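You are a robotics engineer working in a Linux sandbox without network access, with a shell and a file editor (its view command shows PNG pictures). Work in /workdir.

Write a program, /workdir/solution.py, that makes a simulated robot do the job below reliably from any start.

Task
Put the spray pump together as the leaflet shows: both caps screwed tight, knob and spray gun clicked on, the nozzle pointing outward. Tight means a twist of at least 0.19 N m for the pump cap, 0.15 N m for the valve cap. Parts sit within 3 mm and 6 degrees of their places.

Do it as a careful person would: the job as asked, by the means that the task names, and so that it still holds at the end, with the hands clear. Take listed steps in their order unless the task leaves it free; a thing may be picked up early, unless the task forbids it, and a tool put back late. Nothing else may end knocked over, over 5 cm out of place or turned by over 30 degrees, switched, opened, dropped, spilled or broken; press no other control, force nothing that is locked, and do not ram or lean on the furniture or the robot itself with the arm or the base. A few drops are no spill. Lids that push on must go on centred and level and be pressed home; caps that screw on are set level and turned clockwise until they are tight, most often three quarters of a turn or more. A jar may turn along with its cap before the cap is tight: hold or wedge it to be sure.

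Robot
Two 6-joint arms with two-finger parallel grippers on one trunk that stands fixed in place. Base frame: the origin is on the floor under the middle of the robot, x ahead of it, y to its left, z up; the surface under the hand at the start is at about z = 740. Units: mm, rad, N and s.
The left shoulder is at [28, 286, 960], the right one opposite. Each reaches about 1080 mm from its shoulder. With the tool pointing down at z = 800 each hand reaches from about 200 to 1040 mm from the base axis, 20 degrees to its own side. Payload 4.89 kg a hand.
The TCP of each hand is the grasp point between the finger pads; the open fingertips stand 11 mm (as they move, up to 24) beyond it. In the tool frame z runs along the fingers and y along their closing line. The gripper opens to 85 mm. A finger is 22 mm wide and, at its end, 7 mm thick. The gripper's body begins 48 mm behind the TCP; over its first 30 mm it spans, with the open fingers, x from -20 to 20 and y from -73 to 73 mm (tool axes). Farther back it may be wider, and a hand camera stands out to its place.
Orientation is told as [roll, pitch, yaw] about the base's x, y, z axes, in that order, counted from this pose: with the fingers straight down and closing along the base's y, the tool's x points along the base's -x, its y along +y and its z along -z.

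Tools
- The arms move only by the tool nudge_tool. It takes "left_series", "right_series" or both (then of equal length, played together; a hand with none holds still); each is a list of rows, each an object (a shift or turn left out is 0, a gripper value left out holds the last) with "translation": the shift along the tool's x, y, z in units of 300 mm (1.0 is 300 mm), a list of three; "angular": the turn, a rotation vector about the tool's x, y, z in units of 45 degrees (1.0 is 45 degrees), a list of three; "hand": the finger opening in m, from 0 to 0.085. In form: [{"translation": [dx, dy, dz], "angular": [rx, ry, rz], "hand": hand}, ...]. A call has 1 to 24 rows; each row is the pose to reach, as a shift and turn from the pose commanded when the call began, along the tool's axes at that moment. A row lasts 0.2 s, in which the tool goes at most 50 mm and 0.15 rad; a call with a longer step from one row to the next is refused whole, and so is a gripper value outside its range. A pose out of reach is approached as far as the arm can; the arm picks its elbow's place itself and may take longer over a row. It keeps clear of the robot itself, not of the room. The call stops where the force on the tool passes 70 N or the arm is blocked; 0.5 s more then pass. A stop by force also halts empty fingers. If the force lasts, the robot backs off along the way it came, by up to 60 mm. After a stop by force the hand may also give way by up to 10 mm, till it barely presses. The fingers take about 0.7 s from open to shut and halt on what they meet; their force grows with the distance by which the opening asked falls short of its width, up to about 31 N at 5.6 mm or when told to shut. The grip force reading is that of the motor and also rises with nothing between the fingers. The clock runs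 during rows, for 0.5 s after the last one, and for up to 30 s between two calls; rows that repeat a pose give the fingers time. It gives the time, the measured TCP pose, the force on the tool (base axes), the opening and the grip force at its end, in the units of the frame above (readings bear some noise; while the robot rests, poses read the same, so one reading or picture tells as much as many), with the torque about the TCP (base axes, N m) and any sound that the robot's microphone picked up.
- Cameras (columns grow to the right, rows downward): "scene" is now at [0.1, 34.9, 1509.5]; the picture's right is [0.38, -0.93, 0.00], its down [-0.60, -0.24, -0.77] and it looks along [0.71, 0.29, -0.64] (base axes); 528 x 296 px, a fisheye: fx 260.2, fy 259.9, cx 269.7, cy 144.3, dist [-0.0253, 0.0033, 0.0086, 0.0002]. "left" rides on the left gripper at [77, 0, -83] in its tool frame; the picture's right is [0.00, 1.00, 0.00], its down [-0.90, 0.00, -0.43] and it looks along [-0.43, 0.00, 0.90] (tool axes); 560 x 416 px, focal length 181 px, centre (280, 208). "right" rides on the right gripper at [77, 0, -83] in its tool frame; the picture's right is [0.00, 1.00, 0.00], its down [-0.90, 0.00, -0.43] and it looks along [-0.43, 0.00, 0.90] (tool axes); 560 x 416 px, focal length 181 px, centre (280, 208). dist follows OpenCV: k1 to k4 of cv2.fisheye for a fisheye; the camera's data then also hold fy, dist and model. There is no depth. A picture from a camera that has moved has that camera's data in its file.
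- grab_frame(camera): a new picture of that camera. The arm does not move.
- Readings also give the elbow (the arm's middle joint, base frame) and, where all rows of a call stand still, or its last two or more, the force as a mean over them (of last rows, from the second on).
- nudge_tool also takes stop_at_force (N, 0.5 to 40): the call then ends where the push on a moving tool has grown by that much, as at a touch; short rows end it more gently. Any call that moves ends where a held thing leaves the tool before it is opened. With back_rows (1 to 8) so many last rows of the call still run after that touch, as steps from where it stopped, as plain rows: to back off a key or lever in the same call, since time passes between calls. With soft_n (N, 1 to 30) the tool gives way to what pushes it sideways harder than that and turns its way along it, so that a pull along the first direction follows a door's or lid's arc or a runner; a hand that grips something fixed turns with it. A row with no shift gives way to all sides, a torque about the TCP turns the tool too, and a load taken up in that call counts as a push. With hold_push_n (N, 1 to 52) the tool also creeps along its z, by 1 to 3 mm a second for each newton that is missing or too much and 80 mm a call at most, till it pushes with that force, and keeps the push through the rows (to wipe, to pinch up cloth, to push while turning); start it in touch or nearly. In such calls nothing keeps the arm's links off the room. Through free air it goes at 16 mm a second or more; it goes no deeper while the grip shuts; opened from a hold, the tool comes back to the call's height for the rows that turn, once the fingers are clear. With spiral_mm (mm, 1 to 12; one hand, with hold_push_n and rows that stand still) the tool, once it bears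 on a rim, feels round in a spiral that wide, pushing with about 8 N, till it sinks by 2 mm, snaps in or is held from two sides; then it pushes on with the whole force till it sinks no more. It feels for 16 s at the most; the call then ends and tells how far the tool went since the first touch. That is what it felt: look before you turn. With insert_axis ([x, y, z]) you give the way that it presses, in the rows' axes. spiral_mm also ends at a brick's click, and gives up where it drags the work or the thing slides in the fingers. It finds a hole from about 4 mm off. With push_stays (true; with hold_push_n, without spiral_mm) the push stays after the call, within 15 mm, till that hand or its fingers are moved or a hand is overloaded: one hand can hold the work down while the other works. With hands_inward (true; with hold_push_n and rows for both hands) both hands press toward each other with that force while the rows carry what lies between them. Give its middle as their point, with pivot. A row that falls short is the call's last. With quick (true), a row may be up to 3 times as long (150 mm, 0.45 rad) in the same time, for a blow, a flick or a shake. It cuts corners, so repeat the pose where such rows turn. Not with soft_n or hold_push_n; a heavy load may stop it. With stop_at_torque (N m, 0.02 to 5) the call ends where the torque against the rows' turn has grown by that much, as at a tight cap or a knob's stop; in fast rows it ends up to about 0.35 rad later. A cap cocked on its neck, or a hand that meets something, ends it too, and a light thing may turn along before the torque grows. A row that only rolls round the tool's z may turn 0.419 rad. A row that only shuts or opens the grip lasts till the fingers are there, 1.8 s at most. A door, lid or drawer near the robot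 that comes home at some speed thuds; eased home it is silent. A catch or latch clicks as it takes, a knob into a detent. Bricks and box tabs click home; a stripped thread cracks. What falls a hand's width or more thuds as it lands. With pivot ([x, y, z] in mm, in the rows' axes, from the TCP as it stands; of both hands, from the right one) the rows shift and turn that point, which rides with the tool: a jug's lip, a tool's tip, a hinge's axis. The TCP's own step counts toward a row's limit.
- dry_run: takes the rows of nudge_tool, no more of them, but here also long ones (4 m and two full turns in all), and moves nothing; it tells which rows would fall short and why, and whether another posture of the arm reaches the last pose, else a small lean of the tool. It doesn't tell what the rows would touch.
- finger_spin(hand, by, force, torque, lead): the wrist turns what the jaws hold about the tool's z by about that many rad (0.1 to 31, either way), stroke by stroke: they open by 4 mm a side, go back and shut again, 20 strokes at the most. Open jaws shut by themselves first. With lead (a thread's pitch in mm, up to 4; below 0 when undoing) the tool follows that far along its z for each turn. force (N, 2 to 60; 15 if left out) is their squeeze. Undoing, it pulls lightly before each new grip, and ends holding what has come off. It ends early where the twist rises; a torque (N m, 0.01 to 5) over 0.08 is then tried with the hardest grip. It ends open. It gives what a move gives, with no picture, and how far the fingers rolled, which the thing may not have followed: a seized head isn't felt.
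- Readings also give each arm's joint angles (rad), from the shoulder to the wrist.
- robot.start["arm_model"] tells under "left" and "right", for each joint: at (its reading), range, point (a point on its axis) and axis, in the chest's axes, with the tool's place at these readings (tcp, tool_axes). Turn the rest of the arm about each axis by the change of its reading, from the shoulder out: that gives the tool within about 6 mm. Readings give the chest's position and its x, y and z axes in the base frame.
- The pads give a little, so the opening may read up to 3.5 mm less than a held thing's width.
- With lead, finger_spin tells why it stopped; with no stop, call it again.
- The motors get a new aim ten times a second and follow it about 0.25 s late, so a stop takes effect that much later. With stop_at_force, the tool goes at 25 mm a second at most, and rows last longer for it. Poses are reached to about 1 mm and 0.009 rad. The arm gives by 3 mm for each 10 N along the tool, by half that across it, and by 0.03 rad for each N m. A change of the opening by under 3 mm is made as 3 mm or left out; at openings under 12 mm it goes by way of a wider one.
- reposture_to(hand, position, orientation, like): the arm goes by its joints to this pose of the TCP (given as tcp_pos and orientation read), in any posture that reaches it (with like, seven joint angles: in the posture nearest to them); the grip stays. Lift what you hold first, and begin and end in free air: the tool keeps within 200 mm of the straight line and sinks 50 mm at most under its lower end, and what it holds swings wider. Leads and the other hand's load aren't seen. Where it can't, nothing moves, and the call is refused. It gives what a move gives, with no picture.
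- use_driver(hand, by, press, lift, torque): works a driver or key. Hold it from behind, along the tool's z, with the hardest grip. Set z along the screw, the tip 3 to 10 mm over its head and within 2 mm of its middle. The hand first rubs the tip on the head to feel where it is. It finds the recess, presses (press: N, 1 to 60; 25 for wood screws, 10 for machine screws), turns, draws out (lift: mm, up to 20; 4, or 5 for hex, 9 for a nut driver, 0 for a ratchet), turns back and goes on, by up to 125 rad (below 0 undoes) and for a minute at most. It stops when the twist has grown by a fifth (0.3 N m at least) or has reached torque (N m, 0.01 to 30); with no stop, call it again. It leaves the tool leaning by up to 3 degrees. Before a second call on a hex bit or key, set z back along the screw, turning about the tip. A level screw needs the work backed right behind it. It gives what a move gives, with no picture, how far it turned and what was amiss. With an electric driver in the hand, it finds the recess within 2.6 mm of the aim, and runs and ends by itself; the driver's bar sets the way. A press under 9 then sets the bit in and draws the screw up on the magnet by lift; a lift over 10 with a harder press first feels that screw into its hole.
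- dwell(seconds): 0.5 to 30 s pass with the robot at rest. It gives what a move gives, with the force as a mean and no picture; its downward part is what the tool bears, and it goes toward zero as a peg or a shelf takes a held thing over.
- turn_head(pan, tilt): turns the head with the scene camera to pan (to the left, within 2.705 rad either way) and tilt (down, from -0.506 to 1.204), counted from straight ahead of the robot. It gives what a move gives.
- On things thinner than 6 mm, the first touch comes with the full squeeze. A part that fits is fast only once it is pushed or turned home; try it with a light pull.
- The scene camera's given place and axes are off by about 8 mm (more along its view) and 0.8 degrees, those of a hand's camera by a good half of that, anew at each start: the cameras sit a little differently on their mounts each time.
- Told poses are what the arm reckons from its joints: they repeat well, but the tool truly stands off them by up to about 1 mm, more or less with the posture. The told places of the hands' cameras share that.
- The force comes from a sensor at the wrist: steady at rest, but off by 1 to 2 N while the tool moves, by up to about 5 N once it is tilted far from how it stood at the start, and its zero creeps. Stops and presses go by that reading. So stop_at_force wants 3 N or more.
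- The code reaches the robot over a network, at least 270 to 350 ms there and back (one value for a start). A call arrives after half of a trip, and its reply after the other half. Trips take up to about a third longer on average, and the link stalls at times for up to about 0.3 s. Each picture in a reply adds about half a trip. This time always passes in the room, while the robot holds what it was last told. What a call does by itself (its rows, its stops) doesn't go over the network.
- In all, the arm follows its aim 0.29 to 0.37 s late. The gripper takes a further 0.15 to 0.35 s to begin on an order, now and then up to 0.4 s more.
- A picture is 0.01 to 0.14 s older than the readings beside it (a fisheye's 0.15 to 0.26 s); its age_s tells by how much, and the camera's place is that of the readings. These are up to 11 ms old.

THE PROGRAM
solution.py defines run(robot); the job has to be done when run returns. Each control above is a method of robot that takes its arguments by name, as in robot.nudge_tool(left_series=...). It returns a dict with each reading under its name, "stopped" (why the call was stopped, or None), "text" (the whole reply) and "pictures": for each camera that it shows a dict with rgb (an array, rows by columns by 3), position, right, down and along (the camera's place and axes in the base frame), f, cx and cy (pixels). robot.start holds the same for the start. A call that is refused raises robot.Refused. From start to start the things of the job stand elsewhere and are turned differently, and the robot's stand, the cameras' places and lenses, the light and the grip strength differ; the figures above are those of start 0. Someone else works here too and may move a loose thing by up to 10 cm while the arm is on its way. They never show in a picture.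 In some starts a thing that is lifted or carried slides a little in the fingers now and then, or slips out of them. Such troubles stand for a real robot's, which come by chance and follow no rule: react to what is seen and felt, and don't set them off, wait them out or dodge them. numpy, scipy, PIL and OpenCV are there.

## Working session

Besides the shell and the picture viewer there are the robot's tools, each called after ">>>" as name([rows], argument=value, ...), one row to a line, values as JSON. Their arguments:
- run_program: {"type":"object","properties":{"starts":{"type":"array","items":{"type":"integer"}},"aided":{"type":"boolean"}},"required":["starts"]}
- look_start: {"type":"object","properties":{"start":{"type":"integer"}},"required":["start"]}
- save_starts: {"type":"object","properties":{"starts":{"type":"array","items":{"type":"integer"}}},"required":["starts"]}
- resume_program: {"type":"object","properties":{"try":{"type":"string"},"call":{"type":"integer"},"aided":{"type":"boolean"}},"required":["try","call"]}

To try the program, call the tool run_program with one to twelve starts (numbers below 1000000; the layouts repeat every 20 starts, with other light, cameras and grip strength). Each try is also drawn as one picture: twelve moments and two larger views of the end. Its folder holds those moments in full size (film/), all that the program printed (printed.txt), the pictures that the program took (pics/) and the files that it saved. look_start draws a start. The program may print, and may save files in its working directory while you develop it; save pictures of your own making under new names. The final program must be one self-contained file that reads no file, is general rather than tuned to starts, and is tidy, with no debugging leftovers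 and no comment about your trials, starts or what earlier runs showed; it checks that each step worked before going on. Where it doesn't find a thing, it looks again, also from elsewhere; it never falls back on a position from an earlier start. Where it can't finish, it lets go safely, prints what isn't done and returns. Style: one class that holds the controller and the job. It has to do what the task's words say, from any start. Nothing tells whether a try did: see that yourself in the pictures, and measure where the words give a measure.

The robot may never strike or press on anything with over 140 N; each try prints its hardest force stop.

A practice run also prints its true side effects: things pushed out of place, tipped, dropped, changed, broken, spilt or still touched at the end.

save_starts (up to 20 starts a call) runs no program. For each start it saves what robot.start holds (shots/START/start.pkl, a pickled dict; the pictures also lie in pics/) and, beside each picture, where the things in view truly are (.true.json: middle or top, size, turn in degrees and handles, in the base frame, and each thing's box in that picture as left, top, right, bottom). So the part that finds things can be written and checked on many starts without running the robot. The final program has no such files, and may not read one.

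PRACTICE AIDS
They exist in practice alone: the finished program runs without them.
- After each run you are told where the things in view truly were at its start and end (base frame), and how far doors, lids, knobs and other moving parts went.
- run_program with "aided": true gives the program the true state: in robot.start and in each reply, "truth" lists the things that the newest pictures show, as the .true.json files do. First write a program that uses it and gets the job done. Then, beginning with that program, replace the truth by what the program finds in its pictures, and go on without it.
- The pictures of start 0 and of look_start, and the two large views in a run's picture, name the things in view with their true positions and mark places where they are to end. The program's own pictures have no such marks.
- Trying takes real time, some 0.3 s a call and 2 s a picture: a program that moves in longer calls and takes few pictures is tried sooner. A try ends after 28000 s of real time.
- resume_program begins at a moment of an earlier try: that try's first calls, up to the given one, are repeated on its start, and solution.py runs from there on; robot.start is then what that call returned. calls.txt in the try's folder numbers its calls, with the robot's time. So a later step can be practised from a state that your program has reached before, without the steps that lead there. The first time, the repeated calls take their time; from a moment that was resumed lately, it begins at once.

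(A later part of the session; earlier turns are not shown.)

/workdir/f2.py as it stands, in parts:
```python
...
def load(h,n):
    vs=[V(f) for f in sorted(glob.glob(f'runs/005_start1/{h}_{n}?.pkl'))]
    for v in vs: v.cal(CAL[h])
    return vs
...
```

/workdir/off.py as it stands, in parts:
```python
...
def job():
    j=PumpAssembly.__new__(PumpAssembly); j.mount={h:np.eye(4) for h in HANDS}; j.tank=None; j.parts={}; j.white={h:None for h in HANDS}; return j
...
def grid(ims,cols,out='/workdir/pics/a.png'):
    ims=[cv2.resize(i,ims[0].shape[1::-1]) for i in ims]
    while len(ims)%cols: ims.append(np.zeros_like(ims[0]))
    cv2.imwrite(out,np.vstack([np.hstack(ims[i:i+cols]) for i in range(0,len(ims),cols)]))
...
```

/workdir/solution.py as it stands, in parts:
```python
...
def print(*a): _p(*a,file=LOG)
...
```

```bash
cd /workdir && ls && cat build.py && wc -l src/* && cat src/00_head.py src/05_class.py src/10_geom.py
```

```text
body.py
build.py
cal9.pkl
cal_left.npy
cal_right.npy
ds.py
f1.py
f2.py
f3.py
f4.py
geo0.py
lib0.py
lib1.py
lib2.py
mont.py
off.py
pics
runs
shots
slips.py
solution.py
src
start0
t1.py
tr.py
import glob,sys
def source():
    fs=sorted(glob.glob('/workdir/src/[0-9]*.py'))
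    return ''.join(open(f).read() for f in fs)
if __name__=='__main__':
    s=source()
    if len(sys.argv)>1: s+='\n\n'+''.join(open(f).read() for f in sys.argv[1:])
    open('/workdir/solution.py','w').write(s)
   56 src/00_head.py
    8 src/05_class.py
  106 src/10_geom.py
  157 src/20_vision.py
   70 src/30_tank.py
  397 total
"""Assembles the spray pump in the leaflet's order. Lengths are in mm, forces in N."""
from types import SimpleNamespace as Record

import cv2
import numpy as np
from scipy.spatial.transform import Rotation

X, Y, Z = np.eye(3)
HANDS = ("left", "right")
SIDE = {"left": 1, "right": -1}
OTHER = {"left": "right", "right": "left"}

# Outlines of round things: (radius, height, material up to the next corner), from the foot outward and up.
OUTLINES = {
    "relief valve": [(0, 0, "brass"), (6, 0, "brass"), (6, 14.3, "steel"), (6, 29.3, "steel"), (3.2, 29.5, "brass"),
                     (0, 30, "")],
    "valve cap": [(0, 24, "red"), (10.6, 24, "red"), (10.6, 0, "red"), (13.6, 0, "red"), (13.8, 28, "red"),
                  (0, 28, "")],
    "gasket": [(17.7, 0, "red"), (19.4, 0, "red"), (19.8, 8, "red"), (23.8, 8, "red"), (23.8, 12, "red"),
               (17.7, 12, "red"), (17.7, 0, "")],
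    "barrel": [(0, 0, "grey"), (16.9, 0, "grey"), (16.9, 96, "grey"), (23.9, 96, "grey"), (23.9, 100, "grey"),
               (18.1, 100, "grey"), (18.1, 108, "grey"), (14.3, 108, "dark"), (14.3, 4, "dark"), (0, 4, "")],
    "piston": [(0, 0, "white"), (13.7, 0, "any"), (13.7, 13, "white"), (5.9, 13, "white"), (5.9, 134.7, "white"),
               (0, 135, "")],
    "pump cap": [(6.7, 36, "dark"), (25, 36, "dark"), (25, 0, "dark"), (28.2, 0, "dark"), (28.2, 40, "dark"),
                 (6.7, 40, "dark"), (6.7, 36, "")],
    "knob": [(0, 14, "any"), (6.2, 14, "any"), (6.2, 0, "yellow"), (11.6, 0, "yellow"), (11.6, 18, "yellow"),
             (20.4, 18, "yellow"), (20.4, 29, "yellow"), (15.6, 34, "yellow"), (0, 34, "")],
    "suction tube": [(0, 0, "white"), (3.9, 0, "white"), (3.9, 110, "white"), (5.2, 110, "white"),
                     (5.2, 119, "white"), (10.5, 119, "white"), (10.5, 123, "white"), (6.3, 123, "white"),
                     (6.3, 136, "white"), (0, 136, "")],
    "spray gun": [(0, 30, "dark"), (11.5, 30, "dark"), (11.5, 0, "dark"), (14.8, 0, "dark"), (14.8, 34, "yellow"),
                  (15.5, 34, "yellow"), (15.5, 53, "yellow"), (12.4, 56, "yellow"), (6.3, 56, "red"),
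                  (6.3, 61, "red"), (0, 61, "")],
    "nozzle": [(4.9, 14.8, "yellow"), (4.9, 40, "brass"), (6.2, 40, "brass"), (6.2, 49.5, "brass"), (0, 52, "")],
    "pump neck": [(24, 112, "white"), (24, 136, "white"), (20.45, 136, "any"), (20.45, 108, "")],
    "valve neck": [(10, 112, "white"), (10, 130, "white"), (7.05, 130, "any"), (7.05, 112, "")],
    "gun neck": [(10.9, 112, "white"), (10.9, 131.8, "white"), (5.8, 131.5, "any"), (5.8, 108, "")],
    "piston holder": [(15, 0, "grey"), (18.5, 0, "grey"), (18.5, 13.5, "grey"), (15, 13.5, "grey"), (15, 0, "")],
    "tube holder": [(5.9, 0, "grey"), (8.8, 0, "grey"), (8.8, 60, "grey"), (5.9, 60, "grey"), (5.9, 0, "")],
    "barrel holder": [(18.5, 0, "grey"), (22, 0, "grey"), (22, 14, "grey"), (18.5, 14, "grey"), (18.5, 0, "")],
    "valve holder": [(7.5, 0, "grey"), (11, 0, "grey"), (11, 7, "grey"), (7.5, 7, "grey"), (7.5, 0, "")],
}
NOZZLE_HEIGHT = 45

# The tank's frame: origin on the board under the pump neck, y toward the valve neck, z up.
NECKS = {"pump neck": (0, 0), "valve neck": (0, 66), "gun neck": (0, -66)}
HOLDERS = {"piston holder": (60, 290), "tube holder": (60, -200), "barrel holder": (60, 200),
           "valve holder": (-60, -190)}
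TANK_HALF = np.array([52.0, 96.0])
TANK_HEIGHT = 112
NECK_HEIGHT = 136
BOARD = np.array([[-180.0, -390.0], [140.0, 390.0]])
BOARD_THICKNESS = 12
TABLE_HEIGHT = 740

EDGE_WEIGHT = 0.6


class PumpAssembly:
    def __init__(self, robot):
        self.mount = {hand: np.eye(4) for hand in HANDS}
        self.tank = None

    # ---------------------------------------------------------------- geometry

    @staticmethod
    def frame(position=(0, 0, 0), rotation=np.eye(3)):
        pose = np.eye(4)
        pose[:3, :3], pose[:3, 3] = rotation, position
        return pose

    @staticmethod
    def turn(axis, degrees):
        return Rotation.from_rotvec(np.radians(degrees) * np.asarray(axis, float)).as_matrix()

    @staticmethod
    def place(pose, points):
        return np.asarray(points, float) @ pose[:3, :3].T + pose[:3, 3]

    @staticmethod
    def local(pose, points):
        return (np.asarray(points, float) - pose[:3, 3]) @ pose[:3, :3]

    @staticmethod
    def unit(vectors):
        return vectors / (np.linalg.norm(vectors, axis=-1, keepdims=True) + 1e-12)

    @staticmethod
    def angle(a, b):
        """Degrees between two unit vectors."""
        return float(np.degrees(np.arccos(np.clip(a @ b, -1, 1))))

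    def shifted(self, pose, shift):
        return self.frame(shift) @ pose

    def swung(self, pose, rotation, pivot):
        return self.frame(pivot - rotation @ pivot, rotation) @ pose

    def upright_tool(self, position, yaw=0):
        return self.frame(position, self.turn(Z, yaw) @ np.diag([-1.0, 1.0, -1.0]))

    def solids(self, name, pose):
        """A thing as a list of solids of revolution: (corners, materials, pose)."""
        outline = OUTLINES[name]
        found = [(np.array([c[:2] for c in outline], float), [c[2] for c in outline], pose)]
        if name == "spray gun":
            found += self.solids("nozzle", pose @ self.frame(NOZZLE_HEIGHT * Z, self.turn(Y, 90)))
        return found

    def fixtures(self, places, tank):
        return [s for name, xy in places.items() for s in self.solids(name, tank @ self.frame((*xy, 0)))]

    def cast(self, solids, origins, rays, near=0.7):
        """Distance along each ray to the first surface, and that surface's material."""
        best = np.full(len(rays), np.inf)
        material = np.full(len(rays), "", dtype="U6")
        for corners, materials, pose in solids:
            p = np.broadcast_to(self.local(pose, origins), rays.shape)
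            d = rays @ pose[:3, :3]
            (r0, z0), (r1, z1) = corners[:-1].T[:, :, None], corners[1:].T[:, :, None]
            flat = np.abs(z1 - z0) < 0.6
            slope = (r1 - r0) / np.where(flat, 1, z1 - z0)
            radius = r0 + slope * (p[:, 2] - z0)
            a = d[:, 0] ** 2 + d[:, 1] ** 2 - (slope * d[:, 2]) ** 2 + 1e-12
            b = p[:, 0] * d[:, 0] + p[:, 1] * d[:, 1] - slope * radius * d[:, 2]
            square = b * b - a * (p[:, 0] ** 2 + p[:, 1] ** 2 - radius ** 2)
            root = np.sqrt(np.maximum(square, 0))
            t = ((z0 + z1) / 2 - p[:, 2]) / (d[:, 2] + 1e-12)
            r = np.hypot(p[:, 0] + t * d[:, 0], p[:, 1] + t * d[:, 1])
            hits = np.where(flat & (t > near) & ((r - r0) * (r - r1) <= 0), t, np.inf)
            for t in ((root - b) / a, (-root - b) / a):
                z = p[:, 2] + t * d[:, 2]
                hit = ~flat & (square > 0) & (t > near) & ((z - z0) * (z - z1) <= 0)
                hits = np.where(hit, np.minimum(hits, t), hits)
            nearer = hits.min(0) < best
            best[nearer] = hits.min(0)[nearer]
            material[nearer] = np.array(materials)[hits.argmin(0)[nearer]]
        return best, material

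    def cast_boxes(self, pose, boxes, origin, rays):
        p, d = self.local(pose, origin), rays @ pose[:3, :3] + 1e-12
        t = (np.asarray(boxes, float)[:, :, None, :] - p) / d
        enter, leave = t.min(1).max(2), t.max(1).min(2)
        return np.where((enter < leave) & (enter > 0), enter, np.inf).min(0)

    @staticmethod
    def fingertip(opening):
        """How far the fingertips stand beyond the TCP."""
        return float(np.interp(opening, [0, 13, 28, 48, 57, 70, 85], [23.8, 24.1, 23.5, 20.9, 19.5, 16.2, 11]))

    def hand_boxes(self, opening):
        """The hand as boxes in the tool frame; the first eight are its fingers."""
        y, tip = opening / 2, self.fingertip(opening)
        elbow = 66 + 0.12 * opening
        finger = [((-11, y, tip - 38), (11, y + 7.5, tip)),
                  ((-8, y, tip - 38), (8, y + 14, tip - 5)),
                  ((-15, max(y - 3, 0), tip - 55), (15, y + 33, tip - 37)),
                  ((-19, max(y - 20, 0), -50), (19, (y + 39 + elbow) / 2, tip - 54))]
        mirrored = [((lo[0], -hi[1], lo[2]), (hi[0], -lo[1], hi[2])) for lo, hi in finger]
        body = [((-20, -elbow, -100), (20, elbow, -48)),
                ((-38, -17, -290), (38, 17, -96)), ((-17, -38, -290), (17, 38, -96)),
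                ((-29, -29, -290), (29, 29, -96)),
                ((-57, -20, -124), (-20, 20, -80)), ((38, -16, -124), (102, 16, -79))]
        return np.array(finger + mirrored + body, float)

    @staticmethod
    def tank_boxes():
        return [((-x, -y, 0), (x, y, z)) for x, y, z in ((52, 60, 104), (46, 84, 106), (26, 95, 104), (38, 78, 112))]
```

```bash
cd /workdir && cat src/20_vision.py src/30_tank.py off.py t1.py
```

```text
    # ---------------------------------------------------------------- pictures

    def make_view(self, hand, picture, tool, opening):
        axes = Rotation.from_matrix(np.array([picture["right"], picture["down"], picture["along"]]).T).as_matrix()
        told = self.frame(picture["position"], axes)
        rgb = np.asarray(picture["rgb"], np.float32)
        return Record(hand=hand, told=told, camera=told @ self.mount[hand], tool=tool, opening=opening, rgb=rgb,
                      log=cv2.GaussianBlur(np.log(rgb + 14), (0, 0), 0.6), f=picture["f"],
                      centre=np.array([picture["cx"], picture["cy"]]) - 0.5, shades=None, fingers=None)

    def project(self, view, points, camera=None):
        q = self.local(view.camera if camera is None else camera, points)
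        return q[..., :2] / np.maximum(q[..., 2:], 1.0) * view.f + view.centre

    def rays(self, view, pixels):
        flat = (np.asarray(pixels, float) - view.centre) / view.f
        return self.unit(np.concatenate([flat, np.ones_like(flat[..., :1])], -1) @ view.camera[:3, :3].T)

    def on_plane(self, view, pixels, height):
        rays, eye = self.rays(view, pixels), view.camera[:3, 3]
        return eye + rays * (height - eye[2]) / np.minimum(rays[..., 2:], -0.05)

    @staticmethod
    def sample(image, pixels):
        grid = np.ascontiguousarray(pixels, np.float32)
        return cv2.remap(image, grid[..., 0], grid[..., 1], cv2.INTER_LINEAR, borderMode=cv2.BORDER_REPLICATE)

    @staticmethod
    def in_picture(view, pixels, margin=3):
        return ((pixels >= margin) & (pixels <= np.array(view.rgb.shape[1::-1]) - 1 - margin)).all(-1)

    def obstruction(self, view, rays, others=(), tank=True):
        """Distance along rays from the camera to the fingers, the tank's body or other things."""
        eye = view.camera[:3, 3]
        far = self.cast_boxes(view.tool, self.hand_boxes(view.opening)[:9], eye, rays)
        if tank and self.tank is not None:
            far = np.minimum(far, self.cast_boxes(self.tank, self.tank_boxes(), eye, rays))
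        return np.minimum(far, self.cast(others, eye, rays)[0])

    # ---------------------------------------------------------------- fitting outlines to edges

    def contour(self, view, solids, others=()):
        """Visible points on the rims and silhouettes of solids, with their pixels and normals in the picture."""
        eye = view.camera[:3, 3]
        points, tangents = [], []
        for corners, _, pose in solids:
            e = self.local(pose, eye)
            p, t = [], []
            for k, (r, z) in enumerate(corners):
                if r > 0 and not (k and (corners[0] == corners[k]).all()):
                    a = np.linspace(0, 2 * np.pi, int(14 + 2.2 * r), endpoint=False)
                    p.append(np.c_[r * np.cos(a), r * np.sin(a), np.full(len(a), z)])
                    t.append(np.c_[-np.sin(a), np.cos(a), 0 * a])
            for (r0, z0), (r1, z1) in zip(corners[:-1], corners[1:]):
                slope = (r1 - r0) / max(z1 - z0, 1e-3)
                cosine = (r0 + slope * (e[2] - z0)) / (np.hypot(e[0], e[1]) + 1e-6)
                if z1 - z0 > 2 and abs(cosine) < 1:
                    count = int((z1 - z0) / 3) + 1
                    z = z0 + (z1 - z0) * (np.arange(count) + 0.5) / count
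                    r = r0 + slope * (z - z0)
                    for a in np.arctan2(e[1], e[0]) + np.arccos(cosine) * np.array([1, -1]):
                        p.append(np.c_[r * np.cos(a), r * np.sin(a), z])
                        t.append(np.tile([slope * np.cos(a), slope * np.sin(a), 1], (count, 1)))
            points.append(self.place(pose, np.vstack(p)))
            tangents.append(np.vstack(t) @ pose[:3, :3].T)
        points, tangents = np.vstack(points), np.vstack(tangents)
        rays, distance = self.unit(points - eye), np.linalg.norm(points - eye, axis=1)
        pixels = self.project(view, points)
        seen = (self.in_picture(view, pixels) & np.isinf(self.cast(solids, points, -rays)[0])
                & (self.obstruction(view, rays, others) > distance - 1))
        along = self.unit(self.project(view, points + 0.1 * tangents) - pixels)
        return points[seen], pixels[seen], np.c_[-along[:, 1], along[:, 0]][seen]

    def edges_near(self, view, pixels, normals, reach):
        """Offset to the likeliest edge along each normal, and that edge's strength."""
        steps = np.arange(-reach - 1, reach + 1.01, 0.25)
        line = pixels[:, None] + steps[:, None] * normals[:, None]
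        along = np.c_[normals[:, 1], -normals[:, 0]][:, None]
        profile = sum(self.sample(view.log, line + k * along) for k in (-1, 0, 1)) / 3
        slope, steps = np.linalg.norm(profile[:, 4:] - profile[:, :-4], axis=2), steps[2:-2]
        middle = slope[:, 2:-2]
        peak = (middle >= slope[:, 1:-3]) & (middle > slope[:, 3:-1])
        merit = np.where(peak, np.sqrt(middle) * np.exp(-0.5 * (steps[2:-2] / reach) ** 2), 0)
        row, k = np.arange(len(pixels)), merit.argmax(1) + 2
        before, top, after = slope[row, k - 2], slope[row, k], slope[row, k + 2]
        fraction = 0.25 * (before - after) / np.minimum(before - 2 * top + after, -1e-6)
        return steps[k] + np.clip(fraction, -0.4, 0.4), np.where(merit.max(1) > 0, top, 0)

    def match(self, view, solids, others, reach):
        points, pixels, normals = self.contour(view, solids, others)
        if len(points) < 4:
            return None
        offset, strength = self.edges_near(view, pixels, normals, reach)
        return Record(view=view, points=points, normals=normals, targets=pixels + offset[:, None] * normals,
                      offset=offset, weight=np.clip((strength - 0.035) / 0.12, 0, 1))

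    @staticmethod
    def solve(residuals, weights, start, spread, scale):
        """Robust least squares with a Gaussian prior of the given spread about zero."""
        x = start.copy()
        base = residuals(x)
        jacobian = np.array([residuals(x + 0.01 * e) - base for e in np.eye(len(x))]).T / 0.01
        for _ in range(5):
            error = base + jacobian @ (x - start)
            w = weights / (1 + (error / scale) ** 2) ** 1.5
            normal = jacobian.T @ (jacobian * w[:, None]) + np.diag(spread ** -2.0)
            x -= np.linalg.solve(normal, jacobian.T @ (w * error) + x * spread ** -2.0)
        return x

    def fit(self, shape, pose, views, spread, axes=np.eye(3), pivot=None, others=(), reaches=(3, 2, 1.5, 1.2),
            prior=None):
        """Moves a shape onto its edges. spread: how far it may shift (mm) and turn (degrees) in the given axes.

        Returns the pose and the share of the visible outline that lies on an edge."""
        prior = pose if prior is None else prior
        pivot = prior[:3, 3] if pivot is None else pivot
        spread = np.maximum(np.array(spread, float), 1e-3)

        def posed(x):
            return self.shifted(self.swung(prior, self.turn(axes @ x[3:], 1), pivot), axes @ x[:3])

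        change = pose @ np.linalg.inv(prior)
        x = np.r_[(self.place(change, pivot) - pivot) @ axes,
                  Rotation.from_matrix(change[:3, :3]).as_rotvec(degrees=True) @ axes]
        support = 0.0
        for reach in (*reaches, None):
            pose = posed(x)
            matches = [m for m in (self.match(v, shape(pose), others, reach or 1.2) for v in views) if m]
            if not matches:
                return pose, 0.0
            weights = np.concatenate([m.weight for m in matches])
            if reach is None:
                support = float(np.mean(weights * (np.abs(np.concatenate([m.offset for m in matches])) < 0.75)))
                break
            own = [self.local(pose, m.points) for m in matches]

            def residuals(x):
                moved = posed(x)
                return np.concatenate([((self.project(m.view, self.place(moved, p)) - m.targets) * m.normals).sum(1)
                                       for m, p in zip(matches, own)])

            x = self.solve(residuals, weights * EDGE_WEIGHT, x, spread, reach / 2.2)
        return pose, support

    def edge_shift(self, view, solids, radius):
        """The shift in pixels that lays a whole outline best on the picture's edges, and how well."""
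        _, pixels, normals = self.contour(view, solids)
        if len(pixels) < 20:
            return np.zeros(2), 0.0
        grey = cv2.GaussianBlur(view.log.mean(2), (0, 0), 0.8)
        slope = np.dstack([cv2.Sobel(grey, cv2.CV_32F, 1, 0), cv2.Sobel(grey, cv2.CV_32F, 0, 1)]) / 8
        shifts = np.mgrid[-radius:radius + 1, -radius:radius + 1].reshape(2, -1).T.astype(float)
        found = self.sample(slope, pixels + shifts[:, None])
        across = np.abs((found * normals).sum(2))
        merit = (np.minimum(across / 0.05, 1) * (across / (np.linalg.norm(found, axis=2) + 1e-3)) ** 4).mean(1)
        return shifts[merit.argmax()], float(merit.max())

    # ---------------------------------------------------------------- finding the tank, calibrating the cameras

    def spot_tank(self, view):
        """Rough pose of the white tank on the brown board, and how well the picture agrees with it."""
        top = np.mgrid[-42:43:14, -84:85:14].reshape(2, -1).T
        top = top[np.hypot(*top.T) > 30]
        ring = np.mgrid[-200:161:20, -410:411:20].reshape(2, -1).T
        ring = ring[(np.abs(ring) > (110, 150)).any(1)]
        on_board = ((ring > BOARD[0]) & (ring < BOARD[1])).all(1)
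        keep = ~on_board | (np.arange(len(ring)) % 2 == 0)
        points = np.vstack([np.c_[top, np.full(len(top), TANK_HEIGHT)], np.c_[ring, np.zeros(len(ring))][keep]])
        expected = np.r_[np.ones(len(top)), np.where(on_board, 0, 0.6)[keep]]
        blue = cv2.GaussianBlur(view.log[..., 2], (0, 0), 1.5)
        pixels = np.mgrid[:blue.shape[0], :blue.shape[1]][::-1].reshape(2, -1).T
        free = np.isinf(self.obstruction(view, self.rays(view, pixels), tank=False)).reshape(blue.shape)
        free = np.pad(free[1:-1, 1:-1], 1).astype(np.float32)
        best = (-1.0, np.array([600.0, 0.0]), 0.0)
        for span, step, swing, turn in ((360, 15, 42, 6), (18, 3, 6, 1.5)):
            _, middle, heading = best
            spots = middle + np.mgrid[-span:span + 1:step, -span:span + 1:step].reshape(2, -1).T
            spots = np.c_[spots, np.full(len(spots), TABLE_HEIGHT + BOARD_THICKNESS)]
            for yaw in heading + np.arange(-swing, swing + 0.1, turn):
                pixels = self.project(view, spots[:, None] + points @ self.turn(Z, yaw).T)
                w, value = self.sample(free, pixels), self.sample(blue, pixels)
                count = w.sum(1, keepdims=True) + 1e-6
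                a = value - (w * value).sum(1, keepdims=True) / count
                b = expected - (w * expected).sum(1, keepdims=True) / count
                merit = (w * a * b).sum(1) / np.sqrt((w * a * a).sum(1) * (w * b * b).sum(1) + 1e-6)
                merit *= np.minimum(count[:, 0] / len(points) / 0.7, 1)
                if merit.max() > best[0]:
                    best = (float(merit.max()), spots[merit.argmax(), :2], yaw)
        return self.frame((*best[1], TABLE_HEIGHT + BOARD_THICKNESS), self.turn(Z, best[2])), best[0]

    def fit_camera(self, views, tank, height_spread):
        """Fits a hand camera's mount and the tank's pose to views of the necks; returns the pose and support."""
        hand = views[0].hand
        base_mount = self.mount[hand]
        spread = np.array([8, 8, 10, 0.8, 0.8, 0.8, 20, 20, height_spread, 4], float)

        def posed(x):
            return (base_mount @ self.frame(x[:3], self.turn(x[3:6], 1)),
                    self.frame(tank[:3, 3] + x[6:9], self.turn(Z, x[9]) @ tank[:3, :3]))

        x, support = np.zeros(10), 0.0
        for search, reach in ((28, 3), (10, 3), (0, 3), (0, 2), (0, 1.5), (0, 1.2), (0, 1.2)):
            self.mount[hand], self.tank = posed(x)
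            necks, matches = self.fixtures(NECKS, self.tank), []
            for view in views:
                view.camera = view.told @ self.mount[hand]
                shift = self.edge_shift(view, necks[:1] if search > 10 else necks, search)[0] if search else 0
                matches.append(self.match(Record(**{**vars(view), "centre": view.centre + shift}),
                                          necks[:1] if search > 10 else necks, (), reach))
            matches = [(v, m) for v, m in zip(views, matches) if m]
            if not matches:
                return 0.0
            own = [self.local(self.tank, m.points) for _, m in matches]
            weights = np.concatenate([m.weight for _, m in matches])
            support = float(np.mean(weights * (np.abs(np.concatenate([m.offset for _, m in matches])) < 0.75)))

            def residuals(x):
                mount, pose = posed(x)
                return np.concatenate([((self.project(v, self.place(pose, p), v.told @ mount) - m.targets)
                                        * m.normals).sum(1) for (v, m), p in zip(matches, own)])

            x = self.solve(residuals, weights * EDGE_WEIGHT, x, spread, 20 if search else reach / 2.2)
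        self.mount[hand], self.tank = posed(x)
        for view in views:
            view.camera = view.told @ self.mount[hand]
        return support

import build,pickle,glob,time,numpy as np,cv2,os
np.set_printoptions(precision=2,suppress=True,linewidth=170)
exec(compile(build.source(),'src','exec'),globals())
def job():
    j=PumpAssembly.__new__(PumpAssembly); j.mount={h:np.eye(4) for h in HANDS}; j.tank=None; j.parts={}; j.white={h:None for h in HANDS}; return j
def oldviews(j,pat):
    out=[]
    for f in sorted(glob.glob(pat)):
        p,pose,r,T=pickle.load(open(f,'rb')); h=os.path.basename(f).split('_')[1]
        v=j.make_view(h,p,j.frame(*pose),r[h+'_grip_width']); v.T=T; v.name=f; out.append(v)
    return out
def draw(j,v,solids,half=60,sc=4,others=(),text=''):
    _,uv,_=j.contour(v,solids,others)
    c=j.project(v,np.mean([j.place(s[2],[0,0,s[0][:,1].mean()]) for s in solids],0)).round().astype(int).clip(0,[559,415])
    im=cv2.copyMakeBorder(v.rgb[...,::-1].astype(np.uint8),300,300,300,300,0)[c[1]+300-half:c[1]+300+half,c[0]+300-half:c[0]+300+half]
    im=cv2.resize(im,None,fx=sc,fy=sc,interpolation=cv2.INTER_CUBIC); im=(255*(im/255.)**0.7).astype(np.uint8)
    for u in (uv-c+half+.5)*sc-.5: cv2.circle(im,(int(u[0]*16),int(u[1]*16)),14,(0,255,0),-1,cv2.LINE_AA,4)
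    im=cv2.rotate(im,cv2.ROTATE_180); cv2.putText(im,text,(3,14),0,0.45,(0,255,255),1); return im
def grid(ims,cols,out='/workdir/pics/a.png'):
    ims=[cv2.resize(i,ims[0].shape[1::-1]) for i in ims]
    while len(ims)%cols: ims.append(np.zeros_like(ims[0]))
    cv2.imwrite(out,np.vstack([np.hstack(ims[i:i+cols]) for i in range(0,len(ims),cols)]))
def yaw(T): return np.degrees(np.arctan2(T[1,0],T[0,0]))
def six(T): return np.r_[T[:3,3],Rotation.from_matrix(T[:3,:3]).as_rotvec(degrees=True)]
from off import *
cal={}
for s in (2,3,4,5):
    j=job()
    for h in HANDS:
        v=oldviews(j,f'runs/009_start{s}/*{h}_high.pkl')[0]; t=time.time(); T,m=j.spot_tank(v); tk=np.array(v.T['pump tank']['centre']); tk[2]=752
        print(s,h,'spot',T[:3,3]-tk,round(yaw(T),1),round(m,2),round(time.time()-t,1))
        vs=oldviews(j,f'runs/009_start{s}/*{h}_cal.pkl'); t=time.time()
        for hs in (10,0.01):
            j.mount[h]=np.eye(4); q=j.fit_camera(vs,T,hs); print('   ',round(q,2),j.tank[:3,3]-tk,round(yaw(j.tank),2),six(j.mount[h]),round(time.time()-t,1))
    cal[s]=(j.mount,j.tank)
pickle.dump(cal,open('cal9.pkl','wb'))
```

```bash
cd /workdir && cat lib2.py body.py tr.py; ls runs runs/009_start2 | head -100
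```

```text
import numpy as np, cv2, pickle, os
from scipy.spatial.transform import Rotation as Rot
np.set_printoptions(precision=1,suppress=True,linewidth=160)
R0=np.diag([-1.,1,-1])
def rpy2R(o): return Rot.from_euler('xyz',o).as_matrix()@R0
def yawR(d): return rpy2R([0,0,np.radians(d)])
def tip(w): return float(np.interp(w,[0,13,28,48,57,70,85],[23.8,24.1,23.5,20.9,19.5,16.2,11]))
LOG=open('log.txt','w',buffering=1); _p=print
def print(*a): _p(*a,file=LOG)
class B:
    def __init__(s,robot):
        s.r=robot; s.last=robot.start; s.T={}; s.upd(robot.start); s.k=0
    def upd(s,r):
        for t in r.get('truth') or []: s.T[t['name']]=t
    def pose(s,h): return np.array(s.last[h+'_tcp_pos'],float), rpy2R(s.last[h+'_orientation'])
    def call(s,name,**k):
        s.last={**s.last,'stopped':None,**getattr(s.r,name)(**k)}; s.upd(s.last)
        if s.last['stopped'] and 'changed by as much' not in s.last['stopped']: print('  !!',s.last['clock'],s.last['stopped'][:200])
        for l in s.last['text'].split('\n'):
            if l.startswith('heard'): print('  !!',s.last['clock'],l)
        return s.last
    def move(s,h,*way,hand=None,step=45.,astep=0.14,**k):
        p0,Ra=s.pose(h); P=[]; p,R=p0,Ra
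        for q,S in way:
            q=np.array(q,float); S=R if S is None else S; rv=Rot.from_matrix(R.T@S).as_rotvec()
            roll=np.linalg.norm(rv[:2])<0.02 and np.linalg.norm(q-p)<3
            n=max(1,int(np.ceil(max(np.linalg.norm(q-p)/step,np.linalg.norm(rv)/astep))))
            us=[i/n for i in range(1,n+1)]
            if 'stop_at_force' not in k: us=us[:-1]+[1-0.3/n,1]
            P+=[(p+(q-p)*u,R@Rot.from_rotvec(rv*u).as_matrix()) for u in us]; p,R=q,S
        while P:
            m=24
            for i,(q,S) in enumerate(P[:24]):
                if Rot.from_matrix(Ra.T@S).magnitude()>3.0: m=i; break
            rows=[{'translation':(Ra.T@(q-p0)/300).tolist(),'angular':(Rot.from_matrix(Ra.T@S).as_rotvec()/(np.pi/4)).tolist()} for q,S in P[:m]]
            if hand is not None: rows[0]['hand']=hand/1000
            r=s.call('nudge_tool',**{h+'_series':rows},**k); p0,Ra=P[:m][-1]; P=P[m:]
            if r['stopped']: break
        return r
    def grip(s,h,w): return s.call('nudge_tool',**{h+'_series':[{'hand':w/1000}]})
    def still(s,h,n=3,**k): return s.call('nudge_tool',**{h+'_series':[{}]*n},**k)
    def shot(s,cam,name):
        r=s.call('grab_frame',camera=cam); p=r['pictures'][cam]; s.k+=1
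        pickle.dump((p,s.pose(cam) if cam!='scene' else None,{k:v for k,v in r.items() if k not in('pictures','text')},dict(s.T)),open(f'{s.k:03d}_{cam}_{name}.pkl','wb'))
        return p
    def say(s,h,tag,name=None):
        r=s.last; t=s.T.get(name,{}); p,R=s.pose(h)
        print(r['clock'],tag,p,'Fz',r[h+'_wrist_force'][2],'w',r[h+'_grip_width'],r[h+'_grasp_force'],'| in hand',R.T@(np.array(t['centre'])-p) if t else None,t.get('tilt'),t.get('yaw'))
def run(robot):
    b=B(robot)
    tk=np.array([535,120.])
    # right camera looks at the left hand from the side
    b.move('left',([520,120,1000],R0))
    R=Rot.from_euler('z',60,degrees=True).as_matrix()@rpy2R([0,-np.radians(64.5),0])
    al=R@np.array([-0.43,0,0.9]); c=np.array([520,120,1060])-260*al
    b.move('right',(c-R@[77,0,-83],R))
    for yaw,w in ((60,85),(60,40),(60,5),(150,5)):
        b.move('left',([520,120,1000],yawR(yaw)),hand=w); b.still('left'); b.shot('right','hand')
    b.move('left',([520,120,1000],R0),([550,450,1050],R0),hand=85)
    h='right'; n='neck gasket'
    b.move(h,([397,12,1000],R0),hand=60); b.shot(h,'g')
    for sq in (42,40,38,35):
        c=b.T[n]['centre']; z=752+6+tip(42)
        b.move(h,([c[0],c[1],z+30],R0),([c[0],c[1],z],R0),hand=62,step=30); b.grip(h,sq); b.say(h,'gripped %d'%sq,n)
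        b.move(h,([c[0],c[1],z+30],R0),step=20); b.say(h,'lift',n); b.shot(h,'g'); b.move(h,([c[0],c[1],z+1],R0),step=20); b.grip(h,62)
    # by the wall
    c=b.T[n]['centre']; z=752+4+tip(10); y=c[1]+19
    b.move(h,([c[0],y,z+30],R0),hand=24,step=30); b.move(h,([c[0],y,z],R0),step=10,stop_at_force=4); b.grip(h,0); b.say(h,'wall',n)
    b.move(h,([c[0],y,z+30],R0),step=20); b.say(h,'lift',n); b.shot(h,'g')
    p,R=b.pose(h); off=np.array(b.T[n]['centre'])-p
    t=np.array([535,120,886.])-off
    b.move(h,([c[0],y,t[2]+40],R0),(t+[0,0,40],R0),(t+[0,0,12],R0)); b.say(h,'hover',n); b.shot(h,'g')
    b.move(h,(t-[0,0,4],R0),step=3,stop_at_force=5); b.say(h,'down',n); print(b.T[n],b.T['pump tank'])
    b.grip(h,16); b.say(h,'open',n); b.move(h,(t+[0,0,40],R0)); b.shot(h,'g'); print(b.T[n])
    # commanded pose after a held push
    b.move(h,([535,120,930],R0),hand=38); b.move(h,([535,120,905],R0),step=3,stop_at_force=4); b.say(h,'touch',n)
    for f in (10,25):
        b.still(h,hold_push_n=f); b.say(h,'push',n); print(b.last['text'][-300:])
        b.call('dwell',seconds=0.5); b.say(h,'dwell',n)
        p,R=b.pose(h); b.move(h,(p+[0,0,20],R0)); b.say(h,'up 20',n)
        b.move(h,([535,120,905],R0),step=3,stop_at_force=4); b.say(h,'touch',n)
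    b.move(h,([535,120,1000],R0))
    r=robot.dry_run(right_series=[{'translation':[0,0,-3]},{'angular':[0,0,3.9]}]); print(r)
import json, numpy as np
def truth(s):
    d={}
    for c in ['scene','left','right']:
        for t in json.load(open(f'shots/{s}/pics/000_{c}.true.json'))['things']:
            d[t['name']]=t
    return d
if __name__=='__main__':
    names=['neck gasket','pump barrel','pump piston','pump cap','pump knob','suction tube','relief valve','valve cap','spray gun']
    alln=set()
    for s in range(20):
        d=truth(s); alln|=set(d)
        t=d['pump tank']; a=np.radians(t['yaw']+90); R=np.array([[np.cos(a),np.sin(a)],[-np.sin(a),np.cos(a)]])
        print(s,'tank',t['centre'],t['yaw']+90,t['size'],[ (n,d[n]['centre'],d[n]['size']) for n in d if n not in names and n!='pump tank'])
        print('   ',' '.join(f"{n.split()[-1] if n not in('pump cap','valve cap') else n[0]+'cap'}:{(R@(np.array(d[n]['centre'][:2])-t['centre'][:2])).round().astype(int).tolist()}" + (f"y{d[n]['yaw']:.0f}t{d[n]['tilt']}" if n=='spray gun' or d[n]['tilt'] else '') if n in d else n+':?' for n in names))
    print(alln)
runs:
002_start1
003_start1
004_start1
005_start1
006_start1
007_start1
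008_start2
008_start3
008_start4
008_start5
009_start2
009_start3
009_start4
009_start5
010_start1

runs/009_start2:
001_scene_scene.pkl
002_left_high.pkl
003_left_cal.pkl
004_left_cal.pkl
005_left_cal.pkl
006_left_cal.pkl
007_left_cal.pkl
008_left_over.pkl
009_left_over.pkl
010_right_high.pkl
011_right_cal.pkl
012_right_cal.pkl
013_right_cal.pkl
014_right_cal.pkl
015_right_cal.pkl
016_right_over.pkl
017_right_over.pkl
018_right_relief valve_look.pkl
019_right_relief valve_pre.pkl
020_right_relief valve_grip.pkl
021_right_relief valve_held.pkl
022_right_valve cap_look.pkl
023_right_valve cap_pre.pkl
024_right_valve cap_grip.pkl
025_right_valve cap_held.pkl
026_left_neck gasket_look.pkl
027_left_neck gasket_pre.pkl
028_left_neck gasket_grip.pkl
029_left_neck gasket_held.pkl
030_right_pump barrel_look.pkl
031_right_pump barrel_pre.pkl
032_right_pump barrel_grip.pkl
033_right_pump barrel_held.pkl
034_left_pump piston_look.pkl
035_left_pump piston_pre.pkl
036_left_pump piston_grip.pkl
037_left_pump piston_held.pkl
038_left_pump cap_look.pkl
039_left_pump cap_pre.pkl
040_left_pump cap_grip.pkl
041_left_pump cap_held.pkl
042_right_pump knob_look.pkl
043_right_pump knob_pre.pkl
044_right_pump knob_grip.pkl
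045_right_pump knob_held.pkl
046_right_suction tube_look.pkl
047_right_suction tube_pre.pkl
048_right_suction tube_grip.pkl
049_right_suction tube_held.pkl
050_right_spray gun_look.pkl
051_right_spray gun_pre.pkl
052_right_spray gun_grip.pkl
053_right_spray gun_held.pkl
calls.txt
film
film.png
log.txt
pics
printed.txt
solution.py
```

View /workdir/start0/pics/000_scene.png

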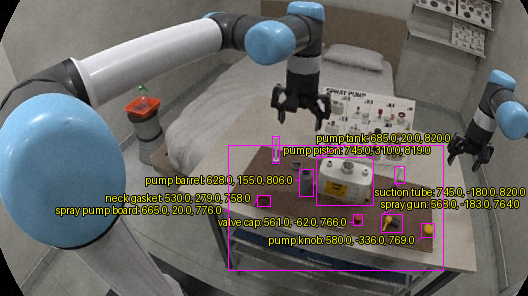

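```bash
cd /workdir && cat runs/009_start2/solution.py | sed -n 48,200p; cat > v1.py <<'E'
from off import *
j=job()
ims=[]
for s in (2,3):
    for f in sorted(glob.glob(f'runs/009_start{s}/*_high.pkl')+glob.glob(f'runs/009_start{s}/*_over.pkl')):
        p,pose,r,T=pickle.load(open(f,'rb')); print(f,pose[0])
        ims.append(cv2.rotate(p['rgb'][...,::-1].copy(),cv2.ROTATE_180))
grid(ims,3)
E
python3 v1.py
```

```text
        print(r['clock'],tag,p,'Fz',r[h+'_wrist_force'][2],'w',r[h+'_grip_width'],r[h+'_grasp_force'],'| in hand',R.T@(np.array(t['centre'])-p) if t else None,t.get('tilt'),t.get('yaw'))
def run(robot):
    b=B(robot)
    b.call('turn_head',pan=0,tilt=0.8); b.shot('scene','scene')
    tk=np.array(b.T['pump tank']['centre'][:2]); side={'left':1,'right':-1}
    park=lambda h: ([tk[0],tk[1]+side[h]*380,1050],R0)
    b.move('right',park('right'))
    for h in ('left','right'):
        s=side[h]
        b.move(h,([550,s*60,1120],R0)); b.shot(h,'high')
        c=[tk[0]+5,tk[1],945]
        b.move(h,([c[0],c[1],1010],R0)); b.shot(h,'cal')
        b.move(h,([c[0]+40,c[1]+s*50,945],R0)); b.shot(h,'cal')
        for a in (0,90,-90):
            if a==-90: b.move(h,(c,R0),(c,yawR(a)))
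            else: b.move(h,(c,yawR(a)))
            b.shot(h,'cal')
        b.move(h,([tk[0],tk[1],920],R0),hand=38); b.move(h,([tk[0],tk[1],903],R0),step=3,stop_at_force=4); b.say(h,'touch')
        b.move(h,([tk[0],tk[1],990],R0),([tk[0]-30,tk[1]+s*120,990],R0),hand=85); b.shot(h,'over')
        b.move(h,([tk[0]+70,tk[1]+s*300,990],R0)); b.shot(h,'over')
        b.move(h,park(h))
    G={'relief valve':(12,17,0),'valve cap':(28,8,0),'neck gasket':(48,6,44),'pump barrel':(48,90,0),'pump piston':(12,110,0),'pump cap':(57,14,0),'pump knob':(41,14,0),'suction tube':(13,123.5,0),'spray gun':(31,4,0)}
    prev=None
    for n,(w,zt,sq) in G.items():
        c=np.array(b.T[n]['centre']); h='left' if c[1]>tk[1] else 'right'
        if prev and prev!=h: b.move(prev,park(prev))
        prev=h; R=R0; top=b.T[n]['foot_top_z'][1]
        if abs(c[0]-tk[0])>60 and abs(c[1]-tk[1])<170 and c[0]>tk[0]: R=yawR(90*side[h]*-1) if False else R0
        if n=='spray gun':
            y=b.T[n]['yaw']; R=yawR(y%180-90)
        if c[0]>tk[0]+40 and abs(c[1]-tk[1])<150 and n!='pump barrel': print('skip',n); continue
        b.move(h,([c[0]+25,c[1],max(top+90,960)],R),hand=min(85,w+24)); b.shot(h,n+'_look')
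        def where():
            c=np.array(b.T[n]['centre'])
            if n=='spray gun':
                y=np.radians(b.T[n]['yaw']); c=c-18*np.array([np.cos(y),np.sin(y),0])-17*np.array([np.sin(y),-np.cos(y),0])
            return c
        c1=np.array(b.T[n]['centre'])
        if np.linalg.norm(c1-c)>2: print('MOVED',n,c,c1)
        c=where(); z=752+zt+tip(w)
        b.move(h,([c[0],c[1],top+40],R)); b.shot(h,n+'_pre')
        if np.linalg.norm(where()-c)>2: print('MOVED2',n,c,where())
        c=where()
        b.move(h,([c[0],c[1],top+40],R),([c[0],c[1],z],R),step=20); 
        if np.linalg.norm(where()-c)>2: print('MOVED3',n,c,where()); b.move(h,([c[0],c[1],1000],R)); continue
        b.grip(h,sq); b.say(h,'gripped '+n,n); b.shot(h,n+'_grip')
        for dz in (15,100): b.move(h,([c[0],c[1],z+dz],R),step=20); b.say(h,' lift',n)
        hi=z+165
        b.move(h,([c[0],c[1],hi],R),([c[0],tk[1]+side[h]*130,hi],R)); b.shot(h,n+'_held'); b.say(h,' carried',n)
        b.move(h,([c[0],c[1],hi],R)); b.say(h,' back',n)
        if b.last[h+'_grip_width']>5:
            b.move(h,([c[0],c[1],z+(70 if n=='suction tube' else 25)],R)); b.move(h,([c[0],c[1],z-1],R),step=5,stop_at_force=4); b.say(h,' down',n)
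        b.grip(h,min(85,w+20)); b.move(h,([c[0],c[1],1000],R))
runs/009_start2/002_left_high.pkl [ 550.4   59.8 1120.1]
runs/009_start2/008_left_over.pkl [554.8  90.6 989.7]
runs/009_start2/009_left_over.pkl [656.2 269.8 989.5]
runs/009_start2/010_right_high.pkl [ 550.5  -59.5 1120.3]
runs/009_start2/016_right_over.pkl [ 554.1 -150.2  989.8]
runs/009_start2/017_right_over.pkl [ 654.9 -330.1  989.5]
runs/009_start3/002_left_high.pkl [ 550.    60.  1120.3]
runs/009_start3/008_left_over.pkl [606.  239.6 990.1]
runs/009_start3/009_left_over.pkl [704.4 420.1 990.7]
runs/009_start3/010_right_high.pkl [ 549.8  -59.8 1120.1]
runs/009_start3/016_right_over.pkl [604.4  -0.4 989.5]
runs/009_start3/017_right_over.pkl [ 705.5 -179.8  989.8]
```

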